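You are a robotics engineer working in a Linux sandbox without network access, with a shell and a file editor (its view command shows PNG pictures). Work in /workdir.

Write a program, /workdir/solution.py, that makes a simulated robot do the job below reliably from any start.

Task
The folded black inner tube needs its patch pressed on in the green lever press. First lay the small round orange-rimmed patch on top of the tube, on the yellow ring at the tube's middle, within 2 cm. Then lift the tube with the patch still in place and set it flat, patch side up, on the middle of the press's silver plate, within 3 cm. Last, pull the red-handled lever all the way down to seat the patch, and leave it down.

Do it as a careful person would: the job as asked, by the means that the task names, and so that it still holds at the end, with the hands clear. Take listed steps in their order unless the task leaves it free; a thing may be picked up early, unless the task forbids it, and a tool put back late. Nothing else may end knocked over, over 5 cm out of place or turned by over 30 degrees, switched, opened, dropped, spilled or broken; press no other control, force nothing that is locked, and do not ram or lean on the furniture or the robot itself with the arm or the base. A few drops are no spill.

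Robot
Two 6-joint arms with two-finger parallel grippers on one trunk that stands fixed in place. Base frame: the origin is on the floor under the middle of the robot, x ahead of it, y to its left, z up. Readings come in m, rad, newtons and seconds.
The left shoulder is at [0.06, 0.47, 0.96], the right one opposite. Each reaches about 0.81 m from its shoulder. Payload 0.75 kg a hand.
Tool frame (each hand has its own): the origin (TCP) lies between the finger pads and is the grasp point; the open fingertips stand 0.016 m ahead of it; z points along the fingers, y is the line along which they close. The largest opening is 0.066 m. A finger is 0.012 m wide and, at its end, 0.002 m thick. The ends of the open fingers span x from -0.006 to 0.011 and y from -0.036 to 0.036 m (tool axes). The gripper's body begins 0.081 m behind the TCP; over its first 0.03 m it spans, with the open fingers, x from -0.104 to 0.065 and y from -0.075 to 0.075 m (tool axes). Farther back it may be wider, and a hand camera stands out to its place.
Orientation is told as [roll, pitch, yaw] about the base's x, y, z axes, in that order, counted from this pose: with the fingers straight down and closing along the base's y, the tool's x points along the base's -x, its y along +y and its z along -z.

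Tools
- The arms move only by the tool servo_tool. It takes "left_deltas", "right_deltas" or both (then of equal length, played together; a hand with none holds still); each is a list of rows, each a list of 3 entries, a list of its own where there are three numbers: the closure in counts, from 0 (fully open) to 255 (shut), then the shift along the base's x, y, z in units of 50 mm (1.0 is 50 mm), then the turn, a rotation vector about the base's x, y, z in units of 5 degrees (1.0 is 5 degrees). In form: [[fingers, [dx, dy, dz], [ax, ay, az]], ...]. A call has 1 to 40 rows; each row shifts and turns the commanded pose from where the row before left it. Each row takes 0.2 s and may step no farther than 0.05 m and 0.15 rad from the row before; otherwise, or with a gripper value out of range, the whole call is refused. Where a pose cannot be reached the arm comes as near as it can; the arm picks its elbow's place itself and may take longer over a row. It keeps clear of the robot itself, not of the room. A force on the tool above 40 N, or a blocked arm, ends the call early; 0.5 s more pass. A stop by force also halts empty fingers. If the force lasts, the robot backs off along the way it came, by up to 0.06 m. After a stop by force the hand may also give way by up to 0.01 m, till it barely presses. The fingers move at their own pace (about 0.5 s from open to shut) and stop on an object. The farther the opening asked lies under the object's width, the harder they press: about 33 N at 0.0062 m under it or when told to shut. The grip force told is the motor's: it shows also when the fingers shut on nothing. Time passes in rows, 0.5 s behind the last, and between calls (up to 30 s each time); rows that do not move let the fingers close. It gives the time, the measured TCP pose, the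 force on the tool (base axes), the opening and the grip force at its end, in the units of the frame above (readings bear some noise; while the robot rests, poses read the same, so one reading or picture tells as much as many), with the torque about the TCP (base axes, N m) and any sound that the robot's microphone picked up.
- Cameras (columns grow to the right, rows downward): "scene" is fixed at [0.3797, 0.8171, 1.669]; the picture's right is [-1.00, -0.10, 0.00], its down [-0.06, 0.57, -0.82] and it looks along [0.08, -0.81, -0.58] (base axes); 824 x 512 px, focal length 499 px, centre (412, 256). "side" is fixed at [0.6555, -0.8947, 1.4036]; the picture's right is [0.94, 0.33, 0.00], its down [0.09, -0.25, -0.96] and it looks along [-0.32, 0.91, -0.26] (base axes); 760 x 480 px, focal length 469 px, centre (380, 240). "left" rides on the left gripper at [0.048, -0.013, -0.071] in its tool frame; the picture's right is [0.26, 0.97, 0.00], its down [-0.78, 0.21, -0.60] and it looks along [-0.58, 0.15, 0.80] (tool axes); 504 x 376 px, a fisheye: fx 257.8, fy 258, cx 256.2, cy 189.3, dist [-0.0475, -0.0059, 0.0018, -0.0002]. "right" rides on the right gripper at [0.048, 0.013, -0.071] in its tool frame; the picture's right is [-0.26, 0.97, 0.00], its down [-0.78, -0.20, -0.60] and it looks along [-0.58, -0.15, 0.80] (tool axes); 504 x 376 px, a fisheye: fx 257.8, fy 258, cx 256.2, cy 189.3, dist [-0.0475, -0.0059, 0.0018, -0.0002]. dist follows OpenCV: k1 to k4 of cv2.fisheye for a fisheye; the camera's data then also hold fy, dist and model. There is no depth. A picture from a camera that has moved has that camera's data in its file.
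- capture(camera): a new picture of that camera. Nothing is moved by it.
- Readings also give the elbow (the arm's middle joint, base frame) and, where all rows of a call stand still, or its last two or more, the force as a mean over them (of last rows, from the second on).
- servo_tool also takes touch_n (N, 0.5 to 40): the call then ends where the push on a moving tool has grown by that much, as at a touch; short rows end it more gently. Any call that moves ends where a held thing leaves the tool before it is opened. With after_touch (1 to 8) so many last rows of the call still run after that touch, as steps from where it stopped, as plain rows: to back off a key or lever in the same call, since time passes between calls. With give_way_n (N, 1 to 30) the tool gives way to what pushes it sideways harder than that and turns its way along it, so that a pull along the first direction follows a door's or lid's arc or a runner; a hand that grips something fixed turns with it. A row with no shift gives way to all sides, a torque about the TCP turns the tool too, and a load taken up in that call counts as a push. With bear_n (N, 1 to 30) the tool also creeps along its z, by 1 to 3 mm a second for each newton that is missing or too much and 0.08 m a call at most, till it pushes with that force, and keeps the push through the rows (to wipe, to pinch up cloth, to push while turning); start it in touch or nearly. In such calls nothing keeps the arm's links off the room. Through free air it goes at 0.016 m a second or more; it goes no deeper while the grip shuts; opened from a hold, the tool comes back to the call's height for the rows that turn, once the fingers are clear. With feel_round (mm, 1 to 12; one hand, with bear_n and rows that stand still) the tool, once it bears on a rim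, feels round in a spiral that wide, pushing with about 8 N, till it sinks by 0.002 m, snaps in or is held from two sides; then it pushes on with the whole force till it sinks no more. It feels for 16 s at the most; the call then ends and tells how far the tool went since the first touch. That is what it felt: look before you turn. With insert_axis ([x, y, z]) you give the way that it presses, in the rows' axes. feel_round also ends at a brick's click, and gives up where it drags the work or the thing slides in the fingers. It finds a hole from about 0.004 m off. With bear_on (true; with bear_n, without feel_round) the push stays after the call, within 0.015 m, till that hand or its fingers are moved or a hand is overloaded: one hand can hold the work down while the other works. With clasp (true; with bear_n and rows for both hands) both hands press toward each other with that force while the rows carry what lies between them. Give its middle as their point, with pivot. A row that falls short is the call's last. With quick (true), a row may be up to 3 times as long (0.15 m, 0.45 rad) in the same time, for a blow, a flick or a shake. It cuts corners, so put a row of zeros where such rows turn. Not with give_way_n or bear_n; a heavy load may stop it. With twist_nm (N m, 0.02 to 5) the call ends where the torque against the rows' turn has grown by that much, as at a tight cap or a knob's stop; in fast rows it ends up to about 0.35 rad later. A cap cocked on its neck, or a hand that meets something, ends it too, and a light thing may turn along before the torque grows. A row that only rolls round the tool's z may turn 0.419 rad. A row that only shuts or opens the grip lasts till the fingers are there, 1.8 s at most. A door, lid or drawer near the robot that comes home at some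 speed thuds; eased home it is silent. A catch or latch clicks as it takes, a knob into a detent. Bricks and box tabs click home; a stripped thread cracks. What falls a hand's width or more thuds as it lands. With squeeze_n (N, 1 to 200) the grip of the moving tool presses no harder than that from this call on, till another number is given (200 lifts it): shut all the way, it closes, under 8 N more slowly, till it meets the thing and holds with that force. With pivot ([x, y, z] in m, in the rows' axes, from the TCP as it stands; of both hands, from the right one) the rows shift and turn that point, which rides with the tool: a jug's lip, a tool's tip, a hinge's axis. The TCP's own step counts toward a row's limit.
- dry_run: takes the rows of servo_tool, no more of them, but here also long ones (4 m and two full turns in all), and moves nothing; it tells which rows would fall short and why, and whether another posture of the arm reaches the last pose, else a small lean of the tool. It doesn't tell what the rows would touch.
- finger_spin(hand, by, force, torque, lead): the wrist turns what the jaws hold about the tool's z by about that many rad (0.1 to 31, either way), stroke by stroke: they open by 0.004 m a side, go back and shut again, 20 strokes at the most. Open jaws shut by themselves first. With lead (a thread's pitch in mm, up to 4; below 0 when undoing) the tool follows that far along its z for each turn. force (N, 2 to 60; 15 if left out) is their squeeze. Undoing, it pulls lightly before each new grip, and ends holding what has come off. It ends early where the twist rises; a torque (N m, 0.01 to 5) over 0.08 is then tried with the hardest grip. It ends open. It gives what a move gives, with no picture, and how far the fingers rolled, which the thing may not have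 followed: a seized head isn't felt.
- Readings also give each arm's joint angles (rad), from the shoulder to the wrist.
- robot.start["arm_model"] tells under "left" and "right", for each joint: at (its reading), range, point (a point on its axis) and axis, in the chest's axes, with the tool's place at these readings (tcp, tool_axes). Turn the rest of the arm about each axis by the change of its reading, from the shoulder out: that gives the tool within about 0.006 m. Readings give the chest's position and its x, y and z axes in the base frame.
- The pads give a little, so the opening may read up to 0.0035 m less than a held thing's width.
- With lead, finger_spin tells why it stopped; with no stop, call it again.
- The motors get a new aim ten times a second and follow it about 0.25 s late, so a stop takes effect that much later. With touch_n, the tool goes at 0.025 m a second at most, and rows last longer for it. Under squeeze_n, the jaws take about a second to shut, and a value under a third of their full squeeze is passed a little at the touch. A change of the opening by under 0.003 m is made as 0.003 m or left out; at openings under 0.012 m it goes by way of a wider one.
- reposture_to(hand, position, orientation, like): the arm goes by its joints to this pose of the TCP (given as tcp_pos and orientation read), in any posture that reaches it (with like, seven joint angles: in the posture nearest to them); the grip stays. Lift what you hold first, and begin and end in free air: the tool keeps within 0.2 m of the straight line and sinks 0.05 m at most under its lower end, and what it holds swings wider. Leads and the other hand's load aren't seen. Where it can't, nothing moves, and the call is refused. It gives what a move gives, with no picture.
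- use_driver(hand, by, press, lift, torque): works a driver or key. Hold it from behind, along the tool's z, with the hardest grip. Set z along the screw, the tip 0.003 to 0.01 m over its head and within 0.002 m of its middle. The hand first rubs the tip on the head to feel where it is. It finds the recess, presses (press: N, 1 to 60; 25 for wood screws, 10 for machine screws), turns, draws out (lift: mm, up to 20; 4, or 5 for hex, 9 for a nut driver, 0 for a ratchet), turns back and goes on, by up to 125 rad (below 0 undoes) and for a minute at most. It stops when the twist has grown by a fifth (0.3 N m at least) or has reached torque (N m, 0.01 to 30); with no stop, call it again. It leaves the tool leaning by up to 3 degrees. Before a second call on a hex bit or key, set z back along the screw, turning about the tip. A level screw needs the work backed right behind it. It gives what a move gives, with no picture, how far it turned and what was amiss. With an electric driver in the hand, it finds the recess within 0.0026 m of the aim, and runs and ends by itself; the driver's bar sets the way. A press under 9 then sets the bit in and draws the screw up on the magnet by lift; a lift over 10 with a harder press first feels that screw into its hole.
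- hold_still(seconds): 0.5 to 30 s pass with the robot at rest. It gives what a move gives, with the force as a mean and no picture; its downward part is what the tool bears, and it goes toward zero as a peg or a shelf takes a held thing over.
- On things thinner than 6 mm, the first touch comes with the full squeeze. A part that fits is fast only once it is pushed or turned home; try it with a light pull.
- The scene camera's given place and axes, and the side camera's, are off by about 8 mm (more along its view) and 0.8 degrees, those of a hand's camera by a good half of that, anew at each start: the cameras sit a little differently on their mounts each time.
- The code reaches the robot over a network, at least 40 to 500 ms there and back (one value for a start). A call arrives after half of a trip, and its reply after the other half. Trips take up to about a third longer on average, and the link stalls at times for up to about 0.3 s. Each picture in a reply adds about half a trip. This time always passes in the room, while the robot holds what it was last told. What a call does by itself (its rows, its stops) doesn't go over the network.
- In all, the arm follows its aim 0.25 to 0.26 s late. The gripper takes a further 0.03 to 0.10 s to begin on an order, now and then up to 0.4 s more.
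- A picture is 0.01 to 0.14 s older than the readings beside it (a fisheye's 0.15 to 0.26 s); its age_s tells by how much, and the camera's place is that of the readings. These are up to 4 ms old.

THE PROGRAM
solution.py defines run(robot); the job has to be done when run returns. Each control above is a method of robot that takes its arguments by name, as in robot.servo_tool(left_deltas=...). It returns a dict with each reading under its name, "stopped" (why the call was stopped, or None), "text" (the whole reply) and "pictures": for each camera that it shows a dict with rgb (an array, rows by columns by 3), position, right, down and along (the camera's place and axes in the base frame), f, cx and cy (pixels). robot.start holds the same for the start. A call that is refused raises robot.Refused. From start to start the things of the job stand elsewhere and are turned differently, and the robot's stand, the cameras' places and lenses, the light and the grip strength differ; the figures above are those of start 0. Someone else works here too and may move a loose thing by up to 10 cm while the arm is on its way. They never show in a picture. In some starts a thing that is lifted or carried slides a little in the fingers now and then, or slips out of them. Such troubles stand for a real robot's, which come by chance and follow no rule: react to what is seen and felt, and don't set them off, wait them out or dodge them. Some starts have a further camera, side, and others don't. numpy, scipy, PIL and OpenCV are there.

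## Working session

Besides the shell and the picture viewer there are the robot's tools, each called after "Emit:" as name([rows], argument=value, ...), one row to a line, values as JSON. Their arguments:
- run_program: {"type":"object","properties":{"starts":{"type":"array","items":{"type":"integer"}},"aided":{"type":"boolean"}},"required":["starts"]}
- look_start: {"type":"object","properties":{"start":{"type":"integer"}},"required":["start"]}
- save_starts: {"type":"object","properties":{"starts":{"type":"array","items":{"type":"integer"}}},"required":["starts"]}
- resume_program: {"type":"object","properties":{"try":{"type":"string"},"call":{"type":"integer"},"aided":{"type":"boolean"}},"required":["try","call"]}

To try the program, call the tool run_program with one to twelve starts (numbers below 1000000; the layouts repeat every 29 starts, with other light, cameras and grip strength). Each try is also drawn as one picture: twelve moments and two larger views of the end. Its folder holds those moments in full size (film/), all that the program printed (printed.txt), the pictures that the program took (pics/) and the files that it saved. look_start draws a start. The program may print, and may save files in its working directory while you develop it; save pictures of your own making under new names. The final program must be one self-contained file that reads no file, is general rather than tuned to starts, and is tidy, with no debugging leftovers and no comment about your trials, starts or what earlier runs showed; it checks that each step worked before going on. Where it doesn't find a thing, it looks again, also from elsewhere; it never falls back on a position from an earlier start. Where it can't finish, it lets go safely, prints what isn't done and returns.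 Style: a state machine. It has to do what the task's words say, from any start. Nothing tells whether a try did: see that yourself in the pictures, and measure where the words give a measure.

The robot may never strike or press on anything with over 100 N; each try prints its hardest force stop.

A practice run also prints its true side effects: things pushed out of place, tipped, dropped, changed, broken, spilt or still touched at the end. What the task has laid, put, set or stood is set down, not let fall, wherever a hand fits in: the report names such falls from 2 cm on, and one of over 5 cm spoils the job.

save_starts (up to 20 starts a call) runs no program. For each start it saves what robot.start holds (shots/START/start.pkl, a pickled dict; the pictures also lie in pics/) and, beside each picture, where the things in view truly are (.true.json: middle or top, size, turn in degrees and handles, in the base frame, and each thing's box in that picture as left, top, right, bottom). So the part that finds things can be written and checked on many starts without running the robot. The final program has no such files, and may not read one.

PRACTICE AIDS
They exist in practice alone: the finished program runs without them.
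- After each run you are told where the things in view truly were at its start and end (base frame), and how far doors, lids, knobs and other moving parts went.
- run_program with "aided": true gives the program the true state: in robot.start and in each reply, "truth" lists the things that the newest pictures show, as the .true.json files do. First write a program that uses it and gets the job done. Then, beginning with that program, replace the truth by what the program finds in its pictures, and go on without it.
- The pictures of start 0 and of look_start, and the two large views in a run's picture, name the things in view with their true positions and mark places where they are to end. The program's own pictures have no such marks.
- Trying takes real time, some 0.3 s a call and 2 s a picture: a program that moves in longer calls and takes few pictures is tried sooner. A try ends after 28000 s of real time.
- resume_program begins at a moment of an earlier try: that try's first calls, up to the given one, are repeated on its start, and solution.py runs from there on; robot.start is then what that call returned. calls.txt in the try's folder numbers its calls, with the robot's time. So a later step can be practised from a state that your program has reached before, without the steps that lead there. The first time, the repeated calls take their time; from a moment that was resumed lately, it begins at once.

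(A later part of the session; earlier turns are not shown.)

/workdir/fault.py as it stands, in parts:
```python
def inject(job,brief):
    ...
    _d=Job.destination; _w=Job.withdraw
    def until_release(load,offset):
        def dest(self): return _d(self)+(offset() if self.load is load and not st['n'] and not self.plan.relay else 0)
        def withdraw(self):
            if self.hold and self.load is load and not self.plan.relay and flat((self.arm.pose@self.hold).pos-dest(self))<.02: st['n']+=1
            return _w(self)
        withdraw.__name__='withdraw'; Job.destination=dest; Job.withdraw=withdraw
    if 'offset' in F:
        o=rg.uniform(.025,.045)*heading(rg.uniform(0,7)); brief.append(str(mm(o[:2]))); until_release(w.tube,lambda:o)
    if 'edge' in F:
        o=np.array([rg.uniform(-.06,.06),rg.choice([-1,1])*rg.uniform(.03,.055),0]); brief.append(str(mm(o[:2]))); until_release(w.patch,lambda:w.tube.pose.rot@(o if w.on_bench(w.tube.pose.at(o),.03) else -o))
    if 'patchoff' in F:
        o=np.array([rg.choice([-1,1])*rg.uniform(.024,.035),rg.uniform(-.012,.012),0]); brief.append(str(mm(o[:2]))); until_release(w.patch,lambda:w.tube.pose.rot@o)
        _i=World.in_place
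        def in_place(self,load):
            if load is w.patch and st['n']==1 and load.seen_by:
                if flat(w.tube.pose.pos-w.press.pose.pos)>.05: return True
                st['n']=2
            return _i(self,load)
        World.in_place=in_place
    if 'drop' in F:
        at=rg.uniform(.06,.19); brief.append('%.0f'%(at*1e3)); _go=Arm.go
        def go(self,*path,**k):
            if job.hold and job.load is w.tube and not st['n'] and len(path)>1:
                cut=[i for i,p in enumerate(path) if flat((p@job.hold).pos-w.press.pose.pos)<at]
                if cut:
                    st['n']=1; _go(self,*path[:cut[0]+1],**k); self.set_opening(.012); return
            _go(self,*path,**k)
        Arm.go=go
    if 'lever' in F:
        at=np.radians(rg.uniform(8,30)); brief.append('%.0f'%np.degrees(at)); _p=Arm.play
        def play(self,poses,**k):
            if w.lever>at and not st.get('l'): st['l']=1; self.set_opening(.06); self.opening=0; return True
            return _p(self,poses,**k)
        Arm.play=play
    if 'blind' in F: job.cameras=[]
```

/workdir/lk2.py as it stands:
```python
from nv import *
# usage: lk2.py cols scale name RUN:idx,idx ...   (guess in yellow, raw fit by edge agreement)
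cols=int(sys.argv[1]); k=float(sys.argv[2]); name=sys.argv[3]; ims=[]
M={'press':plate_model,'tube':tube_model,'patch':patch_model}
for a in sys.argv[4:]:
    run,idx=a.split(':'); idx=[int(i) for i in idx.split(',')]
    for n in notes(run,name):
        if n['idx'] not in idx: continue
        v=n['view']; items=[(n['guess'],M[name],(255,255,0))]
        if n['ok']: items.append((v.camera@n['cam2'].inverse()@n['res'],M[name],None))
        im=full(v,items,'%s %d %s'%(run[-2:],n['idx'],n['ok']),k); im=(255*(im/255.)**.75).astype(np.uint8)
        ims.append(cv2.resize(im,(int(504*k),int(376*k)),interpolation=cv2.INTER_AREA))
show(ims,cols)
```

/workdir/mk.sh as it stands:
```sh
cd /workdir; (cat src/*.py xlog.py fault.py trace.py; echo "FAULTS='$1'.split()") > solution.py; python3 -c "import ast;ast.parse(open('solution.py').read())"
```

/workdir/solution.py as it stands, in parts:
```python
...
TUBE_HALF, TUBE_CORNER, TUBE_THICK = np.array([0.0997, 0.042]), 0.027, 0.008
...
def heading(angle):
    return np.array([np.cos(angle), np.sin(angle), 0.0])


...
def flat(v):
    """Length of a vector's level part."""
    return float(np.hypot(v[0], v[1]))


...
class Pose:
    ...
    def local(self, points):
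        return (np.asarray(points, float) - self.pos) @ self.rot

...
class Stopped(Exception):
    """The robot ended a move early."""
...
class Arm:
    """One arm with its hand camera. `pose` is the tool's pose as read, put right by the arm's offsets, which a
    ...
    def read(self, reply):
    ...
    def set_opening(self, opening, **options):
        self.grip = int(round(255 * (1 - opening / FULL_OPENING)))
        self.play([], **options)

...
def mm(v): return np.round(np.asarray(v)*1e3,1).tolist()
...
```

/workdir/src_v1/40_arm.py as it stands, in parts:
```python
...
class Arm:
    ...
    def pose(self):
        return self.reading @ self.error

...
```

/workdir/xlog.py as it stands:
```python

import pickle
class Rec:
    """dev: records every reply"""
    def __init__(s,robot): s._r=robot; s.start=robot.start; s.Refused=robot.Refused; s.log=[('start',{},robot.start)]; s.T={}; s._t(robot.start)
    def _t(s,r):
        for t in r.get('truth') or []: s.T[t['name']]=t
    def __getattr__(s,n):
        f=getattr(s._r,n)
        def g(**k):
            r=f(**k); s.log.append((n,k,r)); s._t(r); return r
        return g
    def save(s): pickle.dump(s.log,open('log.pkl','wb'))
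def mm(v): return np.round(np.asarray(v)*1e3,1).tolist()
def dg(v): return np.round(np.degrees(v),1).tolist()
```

```bash
cd /workdir && python3 - <<'E'
p='fault.py'; s=open(p).read()
s=s.replace('''        o=rg.uniform(.025,.045)*heading(rg.uniform(0,7)); brief.append(str(mm(o[:2]))); until_release(w.tube,lambda:o)
''','''        o=rg.uniform(.021,.026)*heading(rg.uniform(1.5,4.7)); brief.append(str(mm(o[:2]))); until_release(w.tube,lambda:o*(flat((job.arm.pose@job.hold).pos-w.press.pose.pos)<.035 if job.hold else 0))
''')
s=s.replace('''    if 'lever' in F:''','''    if 'stop' in F or 'pslip' in F:
        _go2=Arm.go; L=w.tube if 'stop' in F else w.patch; at2=rg.uniform(.1,.15); e=rg.uniform(-.008,.015)
        def bad(p):
            if L is w.tube: return flat(p.pos-w.press.pose.pos)<at2
            return np.all(np.abs(w.tube.pose.local(p.pos)[:2])<TUBE_HALF+e)
        def go2(self,*path,**k):
            if job.hold and job.load is L and not st.get('s') and len(path)>1:
                cut=[i for i,p in enumerate(path) if bad(p@job.hold)]
                if cut:
                    st['s']=1; _go2(self,*path[:cut[0]+1],**k)
                    if L is w.tube: raise Stopped('injected')
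                    self.set_opening(.05); return
            _go2(self,*path,**k)
        Arm.go=go2
    if 'lever' in F:''')
s=s.replace("at=rg.uniform(.06,.19)","at=rg.uniform(.085,.15)")
open(p,'w').write(s)
E
sh mk.sh "drop edge drop+pslip stop+pslip drop+edge offset+pslip"; python3 -m pyflakes solution.py | head
```

```text
python3.13: No module named pyflakes
```

Emit:
run_program(starts=[52,50,55,56,57,58,59,60,61,62,63,64], aided=true)

```text
start 52: the program ran to its end; ended at 221 s after 167 calls; force stops 0; side effects: none; picture: runs/023_start52/film.png
truly, at the start (base frame, m): tube patch middle [0.358, -0.155, 0.881], turned 80.0 degrees; folded inner tube middle [0.549, -0.029, 0.897], turned 90.0 degrees; vulcaniser plate top [0.44, 0.2, 0.9], turned -90.0 degrees; tube vulcaniser clamp lever middle [0.509, 0.2, 1.116], turned to 0.0 degrees (shut 0.0, open 40.0); tube vulcaniser switch middle [0.286, 0.32, 0.83], turned to 0.0 degrees (shut 0.0, open 90.0)
truly, at the end (base frame, m): tube patch middle [0.44, 0.202, 0.909], turned 106.0 degrees; folded inner tube middle [0.44, 0.205, 0.917], turned 141.0 degrees; vulcaniser plate top [0.44, 0.2, 0.9], turned -90.0 degrees; tube vulcaniser clamp lever middle [0.48, 0.2, 1.009], turned to 38.0 degrees (shut 0.0, open 40.0); tube vulcaniser switch middle [0.286, 0.32, 0.83], turned to 0.0 degrees (shut 0.0, open 90.0)
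truly, parts that move: tube vulcaniser clamp lever turns from 0 (shut) to 40 (open) degrees: 0 at the start, 0 to 38.2 on the way, 38 at the end; tube vulcaniser switch turns from 0 (shut) to 90 (open) degrees: 0 at the start, 0 to 0 on the way, 0 at the end
Done: the patch is on the tube, the tube is on the plate and the lever is down.
FAULT:edge [12.6, -52.5] survey inspect pick(patch r 38) withdraw(58) inspect pick(patch r 38) lift carry set_down withdraw(43) inspect pick(patch r 38) lift carry set_down withdraw(42) inspect pick(patch r 38) lift carry set_down withdraw(42) inspect pick(patch r 50) lift carry set_down withdraw(43) inspect inspect pick(tube l 55) lift carry set_down withdraw(6) inspect grip_lever pull_lever release_lever(39) check_lever H38.7 finish
t 221 believed misses 2.1 3.7 mounts [True, True]

start 50: the program ran to its end; ended at 264 s after 184 calls; force stops 0; side effects: none; picture: runs/023_start50/film.png
truly, at the start (base frame, m): tube patch middle [0.628, -0.097, 0.881], turned -82.0 degrees; folded inner tube middle [0.64, 0.098, 0.897], turned 90.0 degrees; vulcaniser plate top [0.64, 0.3, 0.9], turned -90.0 degrees; tube vulcaniser clamp lever middle [0.709, 0.3, 1.116], turned to 0.0 degrees (shut 0.0, open 40.0); tube vulcaniser switch middle [0.486, 0.42, 0.83], turned to 0.0 degrees (shut 0.0, open 90.0)
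truly, at the end (base frame, m): tube patch middle [0.641, 0.305, 0.909], turned 28.0 degrees; folded inner tube middle [0.643, 0.303, 0.917], turned 149.0 degrees; vulcaniser plate top [0.64, 0.3, 0.9], turned -90.0 degrees; tube vulcaniser clamp lever middle [0.68, 0.3, 1.009], turned to 38.0 degrees (shut 0.0, open 40.0); tube vulcaniser switch middle [0.486, 0.42, 0.83], turned to 0.0 degrees (shut 0.0, open 90.0)
truly, parts that move: tube vulcaniser clamp lever turns from 0 (shut) to 40 (open) degrees: 0 at the start, 0 to 38.1 on the way, 38 at the end; tube vulcaniser switch turns from 0 (shut) to 90 (open) degrees: 0 at the start, 0 to 0 on the way, 0 at the end
Done: the patch is on the tube, the tube is on the plate and the lever is down.
FAULT:stop+pslip survey inspect pick(patch r 38 R) lift carry STOP recover withdraw(31) inspect inspect inspect pick(patch r 38 R) lift carry set_down withdraw(42) inspect inspect pick(patch l 44) lift carry set_down withdraw(42) inspect pick(tube l 50) lift STOP recover withdraw(0) inspect pick(tube l 50) lift carry STOP recover abandon_grasp put_down withdraw(6) inspect pick(tube l 50) lift carry set_down withdraw(6) inspect grip_lever pull_lever release_lever(38) check_lever H38.2 finish
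t 264 believed misses 1.5 5.1 mounts [True, True]

start 55: the program ran to its end; ended at 171 s after 112 calls; force stops 1, the hardest at 40 N; side effects: none; picture: runs/023_start55/film.png
truly, at the start (base frame, m): tube patch middle [0.536, -0.196, 0.881], turned 0.0 degrees; folded inner tube middle [0.491, -0.037, 0.897], turned 90.0 degrees; vulcaniser plate top [0.54, 0.2, 0.9], turned -90.0 degrees; tube vulcaniser clamp lever middle [0.609, 0.2, 1.116], turned to 0.0 degrees (shut 0.0, open 40.0); tube vulcaniser switch middle [0.386, 0.32, 0.83], turned to 0.0 degrees (shut 0.0, open 90.0)
truly, at the end (base frame, m): tube patch middle [0.546, 0.206, 0.909], turned 90.0 degrees; folded inner tube middle [0.542, 0.203, 0.917], turned 151.0 degrees; vulcaniser plate top [0.54, 0.2, 0.9], turned -90.0 degrees; tube vulcaniser clamp lever middle [0.58, 0.2, 1.009], turned to 37.9 degrees (shut 0.0, open 40.0); tube vulcaniser switch middle [0.386, 0.32, 0.83], turned to 0.0 degrees (shut 0.0, open 90.0)
truly, parts that move: tube vulcaniser clamp lever turns from 0 (shut) to 40 (open) degrees: 0 at the start, 0 to 38.1 on the way, 37.9 at the end; tube vulcaniser switch turns from 0 (shut) to 90 (open) degrees: 0 at the start, 0 to 0 on the way, 0 at the end
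Done: the patch is on the tube, the tube is on the plate and the lever is down.
FAULT:edge [52.3, 54.9] survey inspect pick(patch r 30) lift carry set_down withdraw(43) inspect pick(patch r 38) lift carry set_down withdraw(42) inspect inspect pick(tube l 50) lift carry set_down SAG withdraw(6) inspect grip_lever pull_lever release_lever(38) check_lever H37.2 finish
t 171 believed misses 4.7 2.8 mounts [True, True]

start 56: the program ran to its end; ended at 174 s after 127 calls; force stops 1, the hardest at 40 N; side effects: none; picture: runs/023_start56/film.png
truly, at the start (base frame, m): tube patch middle [0.452, -0.085, 0.881], turned 99.0 degrees; folded inner tube middle [0.538, -0.048, 0.897], turned 90.0 degrees; vulcaniser plate top [0.54, 0.2, 0.9], turned -90.0 degrees; tube vulcaniser clamp lever middle [0.609, 0.2, 1.116], turned to 0.0 degrees (shut 0.0, open 40.0); tube vulcaniser switch middle [0.386, 0.32, 0.83], turned to 0.0 degrees (shut 0.0, open 90.0)
truly, at the end (base frame, m): tube patch middle [0.539, 0.202, 0.909], turned 163.0 degrees; folded inner tube middle [0.537, 0.201, 0.917], turned 150.0 degrees; vulcaniser plate top [0.54, 0.2, 0.9], turned -90.0 degrees; tube vulcaniser clamp lever middle [0.58, 0.2, 1.009], turned to 38.0 degrees (shut 0.0, open 40.0); tube vulcaniser switch middle [0.386, 0.32, 0.83], turned to 0.0 degrees (shut 0.0, open 90.0)
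truly, parts that move: tube vulcaniser clamp lever turns from 0 (shut) to 40 (open) degrees: 0 at the start, 0 to 38.1 on the way, 38 at the end; tube vulcaniser switch turns from 0 (shut) to 90 (open) degrees: 0 at the start, 0 to 0 on the way, 0 at the end
Done: the patch is on the tube, the tube is on the plate and the lever is down.
FAULT:drop+edge [49.0, 50.0] 116 survey inspect pick(patch r 30) lift carry set_down withdraw(42) inspect pick(patch r 44) lift carry set_down withdraw(43) inspect inspect pick(tube l 50) lift STOP recover withdraw(0) inspect pick(tube l 50) lift carry set_down withdraw(6) inspect grip_lever pull_lever release_lever(38) check_lever H39.0 finish
t 174 believed misses 2.0 2.2 mounts [True, True]

start 57: the program ran to its end; ended at 191 s after 127 calls; force stops 1, the hardest at 40 N; side effects: none; picture: runs/023_start57/film.png
truly, at the start (base frame, m): tube patch middle [0.597, -0.125, 0.881], turned 37.0 degrees; folded inner tube middle [0.616, 0.028, 0.897], turned 90.0 degrees; vulcaniser plate top [0.64, 0.25, 0.9], turned -90.0 degrees; tube vulcaniser clamp lever middle [0.709, 0.25, 1.116], turned to 0.0 degrees (shut 0.0, open 40.0); tube vulcaniser switch middle [0.486, 0.37, 0.83], turned to 0.0 degrees (shut 0.0, open 90.0)
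truly, at the end (base frame, m): tube patch middle [0.64, 0.262, 0.909], turned 145.0 degrees; folded inner tube middle [0.64, 0.257, 0.917], turned 150.0 degrees; vulcaniser plate top [0.64, 0.25, 0.9], turned -90.0 degrees; tube vulcaniser clamp lever middle [0.68, 0.25, 1.009], turned to 38.0 degrees (shut 0.0, open 40.0); tube vulcaniser switch middle [0.486, 0.37, 0.83], turned to 0.0 degrees (shut 0.0, open 90.0)
truly, parts that move: tube vulcaniser clamp lever turns from 0 (shut) to 40 (open) degrees: 0 at the start, 0 to 38.1 on the way, 38 at the end; tube vulcaniser switch turns from 0 (shut) to 90 (open) degrees: 0 at the start, 0 to 0 on the way, 0 at the end
Done: the patch is on the tube, the tube is on the plate and the lever is down.
FAULT:stop+pslip survey inspect pick(patch r 55) abandon_grasp put_down withdraw(58) inspect pick(patch r 55) lift carry set_down withdraw(42) inspect inspect pick(tube l 50) lift carry STOP recover abandon_grasp put_down withdraw(6) inspect pick(tube l 50) lift carry set_down withdraw(6) inspect grip_lever pull_lever release_lever(38) check_lever H39.2 finish
t 191 believed misses 4.7 7.0 mounts [True, True]

start 58: the program ran to its end; ended at 157 s after 115 calls; force stops 1, the hardest at 40 N; side effects: none; picture: runs/023_start58/film.png
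truly, at the start (base frame, m): tube patch middle [0.642, -0.149, 0.881], turned 62.0 degrees; folded inner tube middle [0.548, 0.008, 0.897], turned 90.0 degrees; vulcaniser plate top [0.59, 0.25, 0.9], turned -90.0 degrees; tube vulcaniser clamp lever middle [0.659, 0.25, 1.116], turned to 0.0 degrees (shut 0.0, open 40.0); tube vulcaniser switch middle [0.436, 0.37, 0.83], turned to 0.0 degrees (shut 0.0, open 90.0)
truly, at the end (base frame, m): tube patch middle [0.584, 0.251, 0.909], turned 157.0 degrees; folded inner tube middle [0.587, 0.25, 0.917], turned 156.0 degrees; vulcaniser plate top [0.59, 0.25, 0.9], turned -90.0 degrees; tube vulcaniser clamp lever middle [0.63, 0.25, 1.009], turned to 38.1 degrees (shut 0.0, open 40.0); tube vulcaniser switch middle [0.436, 0.37, 0.83], turned to 0.0 degrees (shut 0.0, open 90.0)
truly, parts that move: tube vulcaniser clamp lever turns from 0 (shut) to 40 (open) degrees: 0 at the start, 0 to 38.1 on the way, 38.1 at the end; tube vulcaniser switch turns from 0 (shut) to 90 (open) degrees: 0 at the start, 0 to 0 on the way, 0 at the end
Done: the patch is on the tube, the tube is on the plate and the lever is down.
FAULT:drop 103 survey inspect pick(patch r 44) withdraw(58) inspect pick(patch r 44) lift carry set_down withdraw(42) inspect inspect pick(tube l 50) lift carry withdraw(12) inspect pick(tube l 50) lift carry set_down withdraw(6) inspect grip_lever pull_lever release_lever(39) check_lever H39.0 finish
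t 157 believed misses 3.6 1.5 mounts [True, True]

start 59: the program ran to its end; ended at 167 s after 104 calls; force stops 0; side effects: none; picture: runs/023_start59/film.png
truly, at the start (base frame, m): tube patch middle [0.597, -0.115, 0.881], turned -39.0 degrees; folded inner tube middle [0.568, 0.036, 0.897], turned 90.0 degrees; vulcaniser plate top [0.59, 0.25, 0.9], turned -90.0 degrees; tube vulcaniser clamp lever middle [0.659, 0.25, 1.116], turned to 0.0 degrees (shut 0.0, open 40.0); tube vulcaniser switch middle [0.436, 0.37, 0.83], turned to 0.0 degrees (shut 0.0, open 90.0)
truly, at the end (base frame, m): tube patch middle [0.578, 0.249, 0.909], turned 52.0 degrees; folded inner tube middle [0.579, 0.256, 0.917], turned 156.0 degrees; vulcaniser plate top [0.59, 0.25, 0.9], turned -90.0 degrees; tube vulcaniser clamp lever middle [0.63, 0.25, 1.009], turned to 38.1 degrees (shut 0.0, open 40.0); tube vulcaniser switch middle [0.436, 0.37, 0.83], turned to 0.0 degrees (shut 0.0, open 90.0)
truly, parts that move: tube vulcaniser clamp lever turns from 0 (shut) to 40 (open) degrees: 0 at the start, 0 to 38.2 on the way, 38.1 at the end; tube vulcaniser switch turns from 0 (shut) to 90 (open) degrees: 0 at the start, 0 to 0 on the way, 0 at the end
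Done: the patch is on the tube, the tube is on the plate and the lever is down.
FAULT:drop 132 survey inspect pick(patch r 50) lift carry set_down withdraw(42) inspect inspect pick(tube l 50) lift carry withdraw(12) inspect pick(tube l 50) lift carry set_down withdraw(6) inspect grip_lever pull_lever release_lever(38) check_lever H39.2 finish
t 167 believed misses 7.8 6.0 mounts [True, True]

start 60: the program ran to its end; ended at 194 s after 147 calls; force stops 1, the hardest at 40 N; side effects: none; picture: runs/023_start60/film.png
truly, at the start (base frame, m): tube patch middle [0.554, -0.091, 0.881], turned 75.0 degrees; folded inner tube middle [0.571, 0.092, 0.897], turned 90.0 degrees; vulcaniser plate top [0.64, 0.3, 0.9], turned -90.0 degrees; tube vulcaniser clamp lever middle [0.709, 0.3, 1.116], turned to 0.0 degrees (shut 0.0, open 40.0); tube vulcaniser switch middle [0.486, 0.42, 0.83], turned to 0.0 degrees (shut 0.0, open 90.0)
truly, at the end (base frame, m): tube patch middle [0.635, 0.302, 0.909], turned 157.0 degrees; folded inner tube middle [0.635, 0.3, 0.917], turned 150.0 degrees; vulcaniser plate top [0.64, 0.3, 0.9], turned -90.0 degrees; tube vulcaniser clamp lever middle [0.68, 0.3, 1.009], turned to 38.1 degrees (shut 0.0, open 40.0); tube vulcaniser switch middle [0.486, 0.42, 0.83], turned to 0.0 degrees (shut 0.0, open 90.0)
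truly, parts that move: tube vulcaniser clamp lever turns from 0 (shut) to 40 (open) degrees: 0 at the start, 0 to 38.2 on the way, 38.1 at the end; tube vulcaniser switch turns from 0 (shut) to 90 (open) degrees: 0 at the start, 0 to 0 on the way, 0 at the end
Done: the patch is on the tube, the tube is on the plate and the lever is down.
FAULT:drop 105 survey inspect pick(patch r 30 R) lift carry set_down withdraw(42) inspect inspect pick(patch l 44) lift carry carry set_down withdraw(43) inspect pick(tube l 50) lift STOP recover withdraw(0) inspect pick(tube l 50) lift carry withdraw(12) inspect pick(tube l 50) lift carry set_down withdraw(6) inspect grip_lever pull_lever release_lever(39) check_lever H39.0 finish
t 194 believed misses 1.6 3.3 mounts [True, True]

start 61: the program ran to its end; ended at 187 s after 128 calls; force stops 1, the hardest at 40 N; side effects: none; picture: runs/023_start61/film.png
truly, at the start (base frame, m): tube patch middle [0.321, -0.095, 0.881], turned -22.0 degrees; folded inner tube middle [0.479, -0.08, 0.897], turned 90.0 degrees; vulcaniser plate top [0.44, 0.2, 0.9], turned -90.0 degrees; tube vulcaniser clamp lever middle [0.509, 0.2, 1.116], turned to 0.0 degrees (shut 0.0, open 40.0); tube vulcaniser switch middle [0.286, 0.32, 0.83], turned to 0.0 degrees (shut 0.0, open 90.0)
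truly, at the end (base frame, m): tube patch middle [0.441, 0.2, 0.909], turned 22.0 degrees; folded inner tube middle [0.438, 0.201, 0.917], turned 147.0 degrees; vulcaniser plate top [0.44, 0.2, 0.9], turned -90.0 degrees; tube vulcaniser clamp lever middle [0.48, 0.2, 1.009], turned to 38.0 degrees (shut 0.0, open 40.0); tube vulcaniser switch middle [0.286, 0.32, 0.83], turned to 0.0 degrees (shut 0.0, open 90.0)
truly, parts that move: tube vulcaniser clamp lever turns from 0 (shut) to 40 (open) degrees: 0 at the start, 0 to 38.2 on the way, 38 at the end; tube vulcaniser switch turns from 0 (shut) to 90 (open) degrees: 0 at the start, 0 to 0 on the way, 0 at the end
Done: the patch is on the tube, the tube is on the plate and the lever is down.
FAULT:drop+pslip 143 survey inspect pick(patch r 22) lift carry withdraw(50) inspect pick(patch r 22) lift carry set_down withdraw(42) inspect inspect pick(tube l 50) lift carry withdraw(12) inspect pick(tube l 50) lift carry set_down withdraw(6) inspect grip_lever pull_lever release_lever(38) check_lever H37.1 finish
t 187 believed misses 2.5 1.7 mounts [True, True]

start 62: the program ran to its end; ended at 181 s after 117 calls; force stops 1, the hardest at 40 N; side effects: none; picture: runs/023_start62/film.png
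truly, at the start (base frame, m): tube patch middle [0.602, -0.054, 0.881], turned 173.0 degrees; folded inner tube middle [0.485, -0.008, 0.897], turned 90.0 degrees; vulcaniser plate top [0.54, 0.2, 0.9], turned -90.0 degrees; tube vulcaniser clamp lever middle [0.609, 0.2, 1.116], turned to 0.0 degrees (shut 0.0, open 40.0); tube vulcaniser switch middle [0.386, 0.32, 0.83], turned to 0.0 degrees (shut 0.0, open 90.0)
truly, at the end (base frame, m): tube patch middle [0.539, 0.199, 0.909], turned -155.0 degrees; folded inner tube middle [0.54, 0.203, 0.917], turned 150.0 degrees; vulcaniser plate top [0.54, 0.2, 0.9], turned -90.0 degrees; tube vulcaniser clamp lever middle [0.58, 0.2, 1.009], turned to 38.0 degrees (shut 0.0, open 40.0); tube vulcaniser switch middle [0.386, 0.32, 0.83], turned to 0.0 degrees (shut 0.0, open 90.0)
truly, parts that move: tube vulcaniser clamp lever turns from 0 (shut) to 40 (open) degrees: 0 at the start, 0 to 38.1 on the way, 38 at the end; tube vulcaniser switch turns from 0 (shut) to 90 (open) degrees: 0 at the start, 0 to 0 on the way, 0 at the end
Done: the patch is on the tube, the tube is on the plate and the lever is down.
FAULT:edge [55.8, -54.1] survey inspect pick(patch r 38) withdraw(58) inspect pick(patch r 38) lift carry STOP recover withdraw(32) inspect inspect pick(patch l 44) lift carry set_down withdraw(42) inspect pick(tube l 50) lift carry set_down withdraw(6) inspect grip_lever pull_lever release_lever(38) check_lever H38.7 finish
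t 181 believed misses 3.4 2.0 mounts [True, True]

start 63: the program ran to its end; ended at 216 s after 123 calls; force stops 1, the hardest at 40 N; side effects: none; picture: runs/023_start63/film.png
truly, at the start (base frame, m): tube patch middle [0.486, -0.021, 0.881], turned -79.0 degrees; folded inner tube middle [0.563, -0.001, 0.897], turned 90.0 degrees; vulcaniser plate top [0.59, 0.25, 0.9], turned -90.0 degrees; tube vulcaniser clamp lever middle [0.659, 0.25, 1.116], turned to 0.0 degrees (shut 0.0, open 40.0); tube vulcaniser switch middle [0.436, 0.37, 0.83], turned to 0.0 degrees (shut 0.0, open 90.0)
truly, at the end (base frame, m): tube patch middle [0.589, 0.255, 0.909], turned -27.0 degrees; folded inner tube middle [0.59, 0.254, 0.917], turned 154.0 degrees; vulcaniser plate top [0.59, 0.25, 0.9], turned -90.0 degrees; tube vulcaniser clamp lever middle [0.63, 0.25, 1.009], turned to 38.1 degrees (shut 0.0, open 40.0); tube vulcaniser switch middle [0.436, 0.37, 0.83], turned to 0.0 degrees (shut 0.0, open 90.0)
truly, parts that move: tube vulcaniser clamp lever turns from 0 (shut) to 40 (open) degrees: 0 at the start, 0 to 38.1 on the way, 38.1 at the end; tube vulcaniser switch turns from 0 (shut) to 90 (open) degrees: 0 at the start, 0 to 0 on the way, 0 at the end
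Done: the patch is on the tube, the tube is on the plate and the lever is down.
FAULT:edge [49.2, 49.2] survey inspect inspect pick(patch r 44) withdraw(58) inspect pick(patch r 44) lift carry set_down withdraw(42) inspect pick(patch r 44) lift carry set_down withdraw(42) inspect inspect pick(tube l 50) lift carry set_down withdraw(6) inspect grip_lever pull_lever release_lever(38) check_lever H38.9 finish
t 216 believed misses 2.0 4.0 mounts [True, True]

start 64: the program ran to its end; ended at 161 s after 107 calls; force stops 1, the hardest at 40 N; side effects: none; picture: runs/023_start64/film.png
truly, at the start (base frame, m): tube patch middle [0.531, -0.137, 0.881], turned 1.0 degrees; folded inner tube middle [0.505, 0.02, 0.897], turned 90.0 degrees; vulcaniser plate top [0.59, 0.25, 0.9], turned -90.0 degrees; tube vulcaniser clamp lever middle [0.659, 0.25, 1.116], turned to 0.0 degrees (shut 0.0, open 40.0); tube vulcaniser switch middle [0.436, 0.37, 0.83], turned to 0.0 degrees (shut 0.0, open 90.0)
truly, at the end (base frame, m): tube patch middle [0.591, 0.249, 0.909], turned 62.0 degrees; folded inner tube middle [0.59, 0.248, 0.917], turned 153.0 degrees; vulcaniser plate top [0.59, 0.25, 0.9], turned -90.0 degrees; tube vulcaniser clamp lever middle [0.63, 0.25, 1.009], turned to 38.0 degrees (shut 0.0, open 40.0); tube vulcaniser switch middle [0.436, 0.37, 0.83], turned to 0.0 degrees (shut 0.0, open 90.0)
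truly, parts that move: tube vulcaniser clamp lever turns from 0 (shut) to 40 (open) degrees: 0 at the start, 0 to 38.1 on the way, 38 at the end; tube vulcaniser switch turns from 0 (shut) to 90 (open) degrees: 0 at the start, 0 to 0 on the way, 0 at the end
Done: the patch is on the tube, the tube is on the plate and the lever is down.
FAULT:drop+edge [-13.5, 40.6] 105 survey inspect pick(patch r 38) lift carry set_down withdraw(42) inspect inspect pick(patch l 38) lift carry set_down withdraw(42) inspect pick(tube l 50) lift carry set_down withdraw(6) inspect grip_lever pull_lever release_lever(39) check_lever H36.9 finish
t 161 believed misses 1.5 2.5 mounts [True, True]
```

```bash
cd /workdir && for d in runs/023_*; do echo $d $(grep -v press $d/trace.txt | grep -o "saw [a-z]* .*ASKEW [0-9.]*" | awk '{printf "%s%d ", substr($2,1,1), $NF}' | cut -c1-150); done; grep -v "saw press\|saw tube err [^h]*$\|INSPECT" runs/023_start52/trace.txt | sed -n '18,75p' | cut -c1-150; echo; grep -v "saw press\|saw tube err [^h]*$\|INSPECT" runs/023_start57/trace.txt | sed -n '4,36p' | cut -c1-150
```

```text
runs/023_start50
runs/023_start52 p9 p10 p11 p11 p10
runs/023_start55 p10 p12 p12 p13 p13
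runs/023_start56 p13 p19 p19 p19 p19
runs/023_start57
runs/023_start58 t0 p0 t0 t0 t0 t0
runs/023_start59 t9 p9 t10 t10 t10 t10
runs/023_start60 t0 t0 t0 t0
runs/023_start61 p1 p0 p0 p0 p0 t7 p8 t8 t8 t8 t8
runs/023_start62 p12 p12 p14 p14 p14 p14
runs/023_start63 p12 p17 p17 p17 p17 p17 p17
runs/023_start64 p1 p3 p1 p0 p0 p1 p1
 25  34.2 CARRY patch right tilt 38 az 51 cost 0.05 
 27  36.5    saw tube err [5.8, 0.3] cam [-0.0, -0.0, 0.0] held-goal [27.7, -41.8, 28.4] tilt 0.3 w 42.5 z 0.908 true 0.907 0
 29  38.6    saw tube err [4.3, -0.6] cam [-0.0, -0.0, -0.0] held-goal [0.2, -1.4, 20.1] tilt 0.6 w 42.5 z 0.900 true 0.899 1
 29  38.6 SET_DOWN 
 31  40.6    saw tube err [12.0, 8.0] cam [0.0, 0.0, 0.0] held-goal [-1.6, 0.3, 1.1] tilt 0.1 w 42.8 z 0.881 true 0.88 1
 31  40.6 WITHDRAW w 42.8
 36  46.8    saw patch err [-0.8, 2.0] cam [1.0, 2.0, -2.0]
 36  46.8 PICK patch right tilt 38 az 33 cost 0.04 
 39  51.2    saw patch err [0.8, 0.8] cam [0.0, -0.0, 0.0] tip [-28.1, -1.5, 36.2] roll -1.2
 41  52.7    saw patch err [1.6, 1.0] cam [0.0, 0.0, 0.0] tip [-9.5, 0.3, 26.5] roll 0.1
 43  54.0    saw patch err [2.4, 1.1] cam [0.0, -0.0, 0.0] tip [-5.4, 1.2, 10.3] roll 0.3
 45  55.3    saw patch err [3.2, 1.7] cam [0.0, -0.0, 0.0] tip [-0.6, 0.1, 0.2] roll 0.0
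 45  55.3 LIFT 
 48  59.0    saw tube err [3.4, 0.3] cam [-0.0, 0.0, 0.0] held-goal [-215.0, -80.1, 15.0] tilt 0.2 w 42.5 z 0.903 true 0.903 0
 48  59.0 CARRY patch right tilt 38 az 33 cost 0.04 
 50  61.1    saw tube err [2.2, -0.6] cam [0.0, 0.0, -0.0] held-goal [-2.6, -1.8, 24.4] tilt 0.3 w 42.5 z 0.904 true 0.904 0
 50  61.1 SET_DOWN 
 52  63.3    saw tube err [13.1, 3.7] cam [0.0, 0.0, 0.0] held-goal [-1.9, 1.1, 1.6] tilt 0.1 w 42.5 z 0.881 true 0.88 1
 52  63.3 WITHDRAW w 42.5
 57  69.4    saw patch err [-1.2, 3.2] cam [1.0, 1.0, -2.0]
 57  69.4 PICK patch right tilt 38 az 66 cost 0.05 
 60  74.0    saw patch err [-0.8, 1.8] cam [0.0, -0.0, -2.0] tip [-26.9, 4.2, 34.5] roll 1.2
 62  75.6    saw patch err [-0.9, 2.2] cam [-0.0, 0.0, 0.0] tip [-11.2, 0.3, 24.3] roll 0.3
 64  76.9    saw patch err [-0.6, 2.5] cam [-0.0, 0.0, 1.0] tip [-4.7, -0.6, 10.3] roll -0.2
 66  78.2    saw patch err [-1.1, 2.2] cam [-0.0, 0.0, 1.0] tip [0.3, 0.2, -0.1] roll 0.0
 66  78.2 LIFT 
 69  82.1    no tube  held-goal [-246.1, -74.6, 16.2] tilt 0.2 w 41.8 z 0.904 true 0.904 0
 69  82.1 CARRY patch right tilt 38 az 66 cost 0.05 
 71  85.3    saw tube err [3.0, 1.5] cam [0.0, 0.0, 1.0] held-goal [-186.9, -54.2, 12.8] tilt 0.2 w 41.8 z 0.901 true 0.9 0
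 73  88.5    saw tube err [1.9, 2.4] cam [0.0, 0.0, -1.0] held-goal [-121.9, -32.7, 15.8] tilt 0.4 w 41.8 z 0.904 true 0.903 0
 75  91.7    saw tube err [1.7, 3.3] cam [0.0, 0.0, 1.0] held-goal [-55.4, -15.8, 15.7] tilt 0.2 w 41.8 z 0.904 true 0.902 0
 77  94.5    saw tube err [2.4, 3.9] cam [0.0, 0.0, 0.0] held-goal [-0.5, 1.0, 17.1] tilt 0.2 w 41.8 z 0.905 true 0.903 0
 77  94.5 SET_DOWN 
 79  96.5    saw tube err [2.1, 2.8] cam [0.0, 0.0, 0.0] held-goal [0.2, 1.4, 0.3] tilt 0.2 w 41.8 z 0.888 true 0.887 1
 79  96.5 WITHDRAW w 41.8
 85 104.9    no press 
 85 104.9    saw patch err [1.8, 3.7] cam [0.0, 0.0, 0.0] ASKEW 9.5
 85 104.9 PICK patch right tilt 50 az 24 cost 0.82 
 88 109.0    saw patch err [3.1, 2.1] cam [0.0, 0.0, 0.0] ASKEW 10.9 tip [-23.3, -0.4, 39.9] roll 4.7
 90 110.5    saw patch err [3.1, 2.5] cam [0.0, 0.0, 0.0] ASKEW 11.2 tip [-13.1, -1.4, 22.8] roll 4.5
 92 111.8    saw patch err [3.7, 2.5] cam [0.0, 0.0, 0.0] ASKEW 11.1 tip [-5.4, 0.1, 8.4] roll 4.8
 94 113.2    saw patch err [3.6, 2.8] cam [0.0, 0.0, 0.0] ASKEW 10.8 tip [0.8, 0.2, -1.6] roll 4.9
 94 113.2 LIFT 
 97 116.5    saw tube err [3.4, 2.3] cam [0.0, -1.0, -2.0] held-goal [58.7, 15.3, 17.4] tilt 10.5 w 43.1 z 0.905 true 0.899 12
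 97 116.5 CARRY patch right tilt 50 az 24 cost 0.82 
 99 118.5    saw tube err [4.2, 1.7] cam [1.0, -0.0, 0.0] held-goal [21.7, 8.4, 14.5] tilt 5.3 w 43.1 z 0.903 true 0.898 7
101 120.3    saw tube err [3.9, 3.1] cam [-1.0, 1.0, -0.0] held-goal [-0.4, 0.0, 19.8] tilt 0.3 w 43.1 z 0.908 true 0.906 2
101 120.3 SET_DOWN 
103 122.4    saw tube err [3.9, 3.3] cam [-0.0, 0.0, -0.0] held-goal [-2.8, -0.1, 2.7] tilt 0.6 w 43.1 z 0.891 true 0.889 1
103 122.4 WITHDRAW w 43.1
108 128.5    no press 
108 128.5    saw patch err [1.1, 3.6] cam [1.0, 0.0, -1.0]
111 138.6    no patch 
113 142.9    saw patch err [2.3, -0.1] cam [0.0, -0.0, -0.0]
113 142.9 PICK tube left tilt 55 az -10 cost 0.73 
122 154.4 LIFT 
127 158.8    watch swing 0.3 held-goal [109.7, -229.8, 16.8] z 0.917 tilt 0.4 w 6.5 err [-1.4, -2.3] true 0.915 1
127 158.8 CARRY tube left tilt 55 az -10 cost 0.73 

  5  11.5    no press 
  5  11.5    no tube 
  5  11.5    saw patch err [1.4, 1.0] cam [1.0, 1.0, -3.0]
  5  11.5 PICK patch right tilt 55 az 61 cost 0.83 
  8  19.4    saw patch err [6.1, -0.6] cam [-1.0, -0.0, -2.0] tip [-36.1, 8.5, 29.7] roll 2.1
 10  21.2    no patch 
 10  21.2 ABANDON_GRASP 
 10  21.2 PUT_DOWN 
 10  21.2 WITHDRAW w 58.0
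 15  27.6    no press 
 15  27.6    saw patch err [2.3, 2.5] cam [0.0, -0.0, -1.0]
 15  27.6 PICK patch right tilt 55 az 1 cost 0.78 
 18  34.1    saw patch err [2.7, 0.4] cam [0.0, 0.0, 3.0] tip [-35.4, -1.8, 35.8] roll -2.3
 20  36.0    saw patch err [4.1, 1.1] cam [-0.0, 0.0, 1.0] tip [-14.6, -0.7, 24.0] roll 0.2
 22  37.6    saw patch err [5.4, 0.3] cam [-0.0, -0.0, 0.0] tip [-8.2, 1.0, 7.4] roll 0.2
 24  39.2    saw patch err [6.0, 0.3] cam [-0.0, -0.0, 0.0] tip [-0.7, 2.2, 0.6] roll 0.3
 24  39.2 LIFT 
 28  44.8    saw tube err [8.8, 4.7] cam [0.0, 0.0, 0.0] held-goal [-21.8, -156.5, 19.6] tilt 0.1 w 42.0 z 0.908 true 0.908 0
 28  44.8 CARRY patch right tilt 55 az 1 cost 0.78 
 30  47.5    saw tube err [8.9, 2.6] cam [0.0, 0.0, -0.0] held-goal [-14.8, -107.1, 16.6] tilt 0.3 w 42.0 z 0.905 true 0.903 0
 32  50.6    saw tube err [9.5, 2.2] cam [0.0, -0.0, -2.0] held-goal [-9.2, -46.4, 13.1] tilt 0.5 w 42.0 z 0.901 true 0.9 1
 34  53.3    saw tube err [10.0, 1.7] cam [-0.0, -0.0, -1.0] held-goal [-0.4, 4.1, 15.8] tilt 0.3 w 42.0 z 0.904 true 0.903 1
 34  53.3 SET_DOWN 
 36  55.2    saw tube err [10.2, 2.1] cam [-0.0, 0.0, -0.0] held-goal [-0.2, -0.3, 6.0] tilt 0.7 w 42.0 z 0.894 true 0.893 1
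 38  57.0    saw tube err [10.5, 2.1] cam [0.0, 0.0, 0.0] held-goal [1.1, -1.3, 0.2] tilt 0.3 w 42.0 z 0.888 true 0.888 0
 38  57.0 WITHDRAW w 42.0
 43  65.1    saw patch err [1.4, 3.1] cam [1.0, 1.0, -1.0]
 46  75.8    no tube 
 46  75.8    no patch 
 48  79.3    saw patch err [0.0, -2.4] cam [0.0, -0.0, -0.0]
 48  79.3 PICK tube left tilt 50 az -18 cost 0.52 
 57  90.0 LIFT 
 62  95.1    watch swing 2.1 held-goal [-26.5, -225.0, 16.1] z 0.916 tilt 0.3 w 6.1 err [-5.1, -4.2] true 0.912 2
```

```bash
cd /workdir && python3 lk2.py 3 0.85 patch 023_start57:8,10,18,20,22,46
```

```text
(no output)
```

View /workdir/view/z.png

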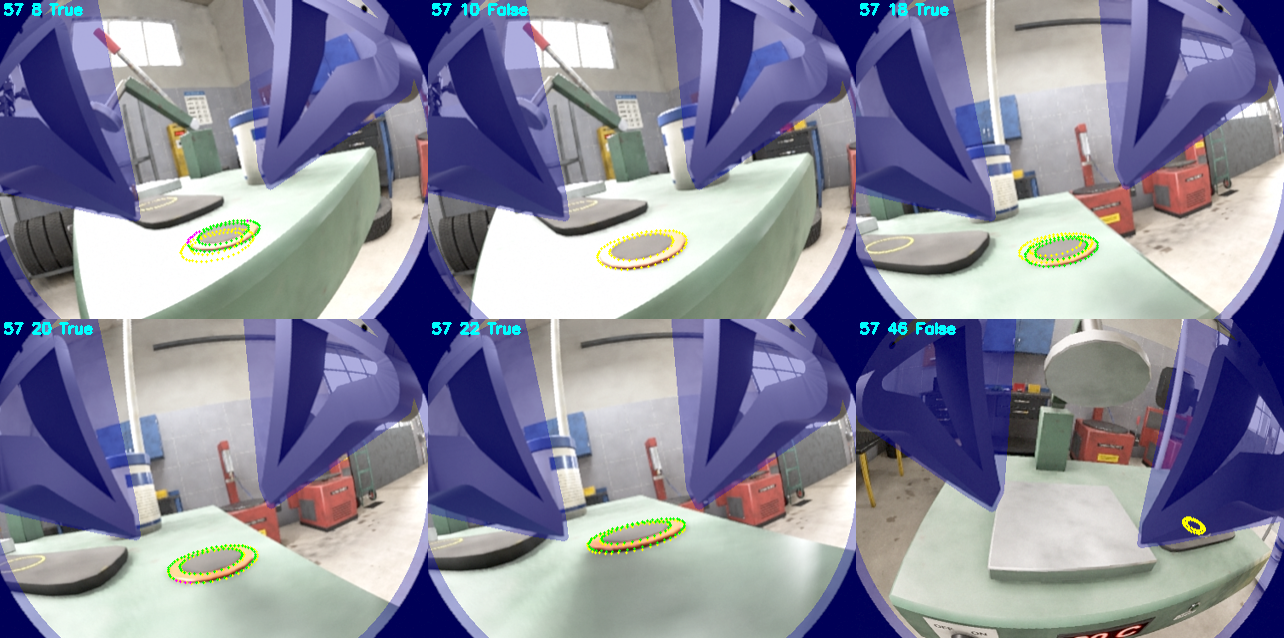

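```bash
cd /workdir && cp -r src src_v6 && cat src/*.py > final.py && awk 'length>120 {print FILENAME":"FNR": "length": "$0}' src/*.py; for f in src/*.py; do tail -c 40 $f | od -c | tail -3 | head -2 | tr -s ' ' | tr '\n' ' ' | tail -c 60; echo $f; done; python3 - <<'E'
import ast,collections
src=open('/workdir/final.py').read(); t=ast.parse(src)
uses=collections.Counter()
for n in ast.walk(t):
    if isinstance(n,ast.Name) and isinstance(n.ctx,ast.Load): uses[n.id]+=1
    if isinstance(n,ast.Attribute) and isinstance(n.ctx,ast.Load): uses[n.attr]+=1
defs=[]
for n in ast.walk(t):
    if isinstance(n,(ast.FunctionDef,ast.ClassDef)): defs.append(n.name)
    if isinstance(n,ast.Name) and isinstance(n.ctx,ast.Store): defs.append(n.id)
    if isinstance(n,ast.Attribute) and isinstance(n.ctx,ast.Store): defs.append(n.attr)
    if isinstance(n,ast.alias): defs.append(n.asname or n.name)
print('unused',sorted({d for d in defs if not uses[d]}))
for f in ast.walk(t):
    if isinstance(f,ast.FunctionDef):
        loc={n.id for n in ast.walk(f) if isinstance(n,ast.Name) and isinstance(n.ctx,ast.Store)}|{a.arg for a in f.args.args}
        ld={n.id for n in ast.walk(f) if isinstance(n,ast.Name) and isinstance(n.ctx,ast.Load)}
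        if loc-ld-{'_','self'}: print(f.name,loc-ld)
E
grep -n -i "start [0-9]\|trial\|earlier run\|debug\|truth\|open(" final.py
```

```text
src/30_things.py:148: 123:     """The look of the tube's middle as the fingers closed on the valve. It moves in the hand's view if the tube slides."""
src/40_arm.py:50: 124:         self.model = {key: np.array(robot.start["arm_model"][side][key]) for key in ("at", "range", "point", "axis", "tcp")}
src/40_arm.py:57: 123:         self.home_posture = {"position": robot.start[side + "_tcp_pos"], "orientation": robot.start[side + "_orientation"],
src/40_arm.py:108: 122:         aims = [pose.moved(-self.effects(joints) @ self.offsets) for pose, joints in zip(poses, self.joints_along(poses))]
src/45_clear.py:10: 121:     ring = [middle + (radius - thickness) * heading(angle) for angle in np.linspace(0, 2 * np.pi, count, endpoint=False)]
src/45_clear.py:27: 122:     lowered = np.vstack([balls_along([0, 0, 0], [-0.2, 0, 0], 0.02), balls_along([-0.21, 0, 0], [-0.21, 0, -0.09], 0.013),
src/45_clear.py:40: 125:     return placed(tub, np.vstack([balls_round(z * UP, TUB_RADIUS + 0.002, 0.016, 10) for z in (0.012, 0.033, 0.055, 0.077)]))
20 s e l f . r o t , s e l f . r 0000040 o t . T ) \n \n \n src/10_head.py
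0020 c h , 2 5 , 0 . 1 5 ) [ : c 0000040 o u n t ] \n \n \n src/20_view.py
00020 n d , r e a c h , 1 ) ) ,  0000040 N o n e ) \n \n \n src/30_things.py
0020 c o r r e c t i o n @ f i t 0000040 . p o s e \n \n \n src/40_arm.py
0000020 # t h e c a m e r a b e 0000040 n e a t h \n \n \n src/45_clear.py
000020 ( l o w ) , 0 . 0 1 5 * w 0000040 a r y ) ] \n \n \n src/50_world.py
000020 i f b e s t . a r m e l s e 0000040 N o n e \n \n \n src/60_plan.py
0000020 ) : \n J o b ( r o b o t 0000040 ) . r u n ( ) \n src/70_job.py
unused ['_', '__init__', '__matmul__']
plate_model {'eye'}
324:        def miss(trial):
325:            return target - np.sum(view.project(trial.at(points)) * normal, -1)
```

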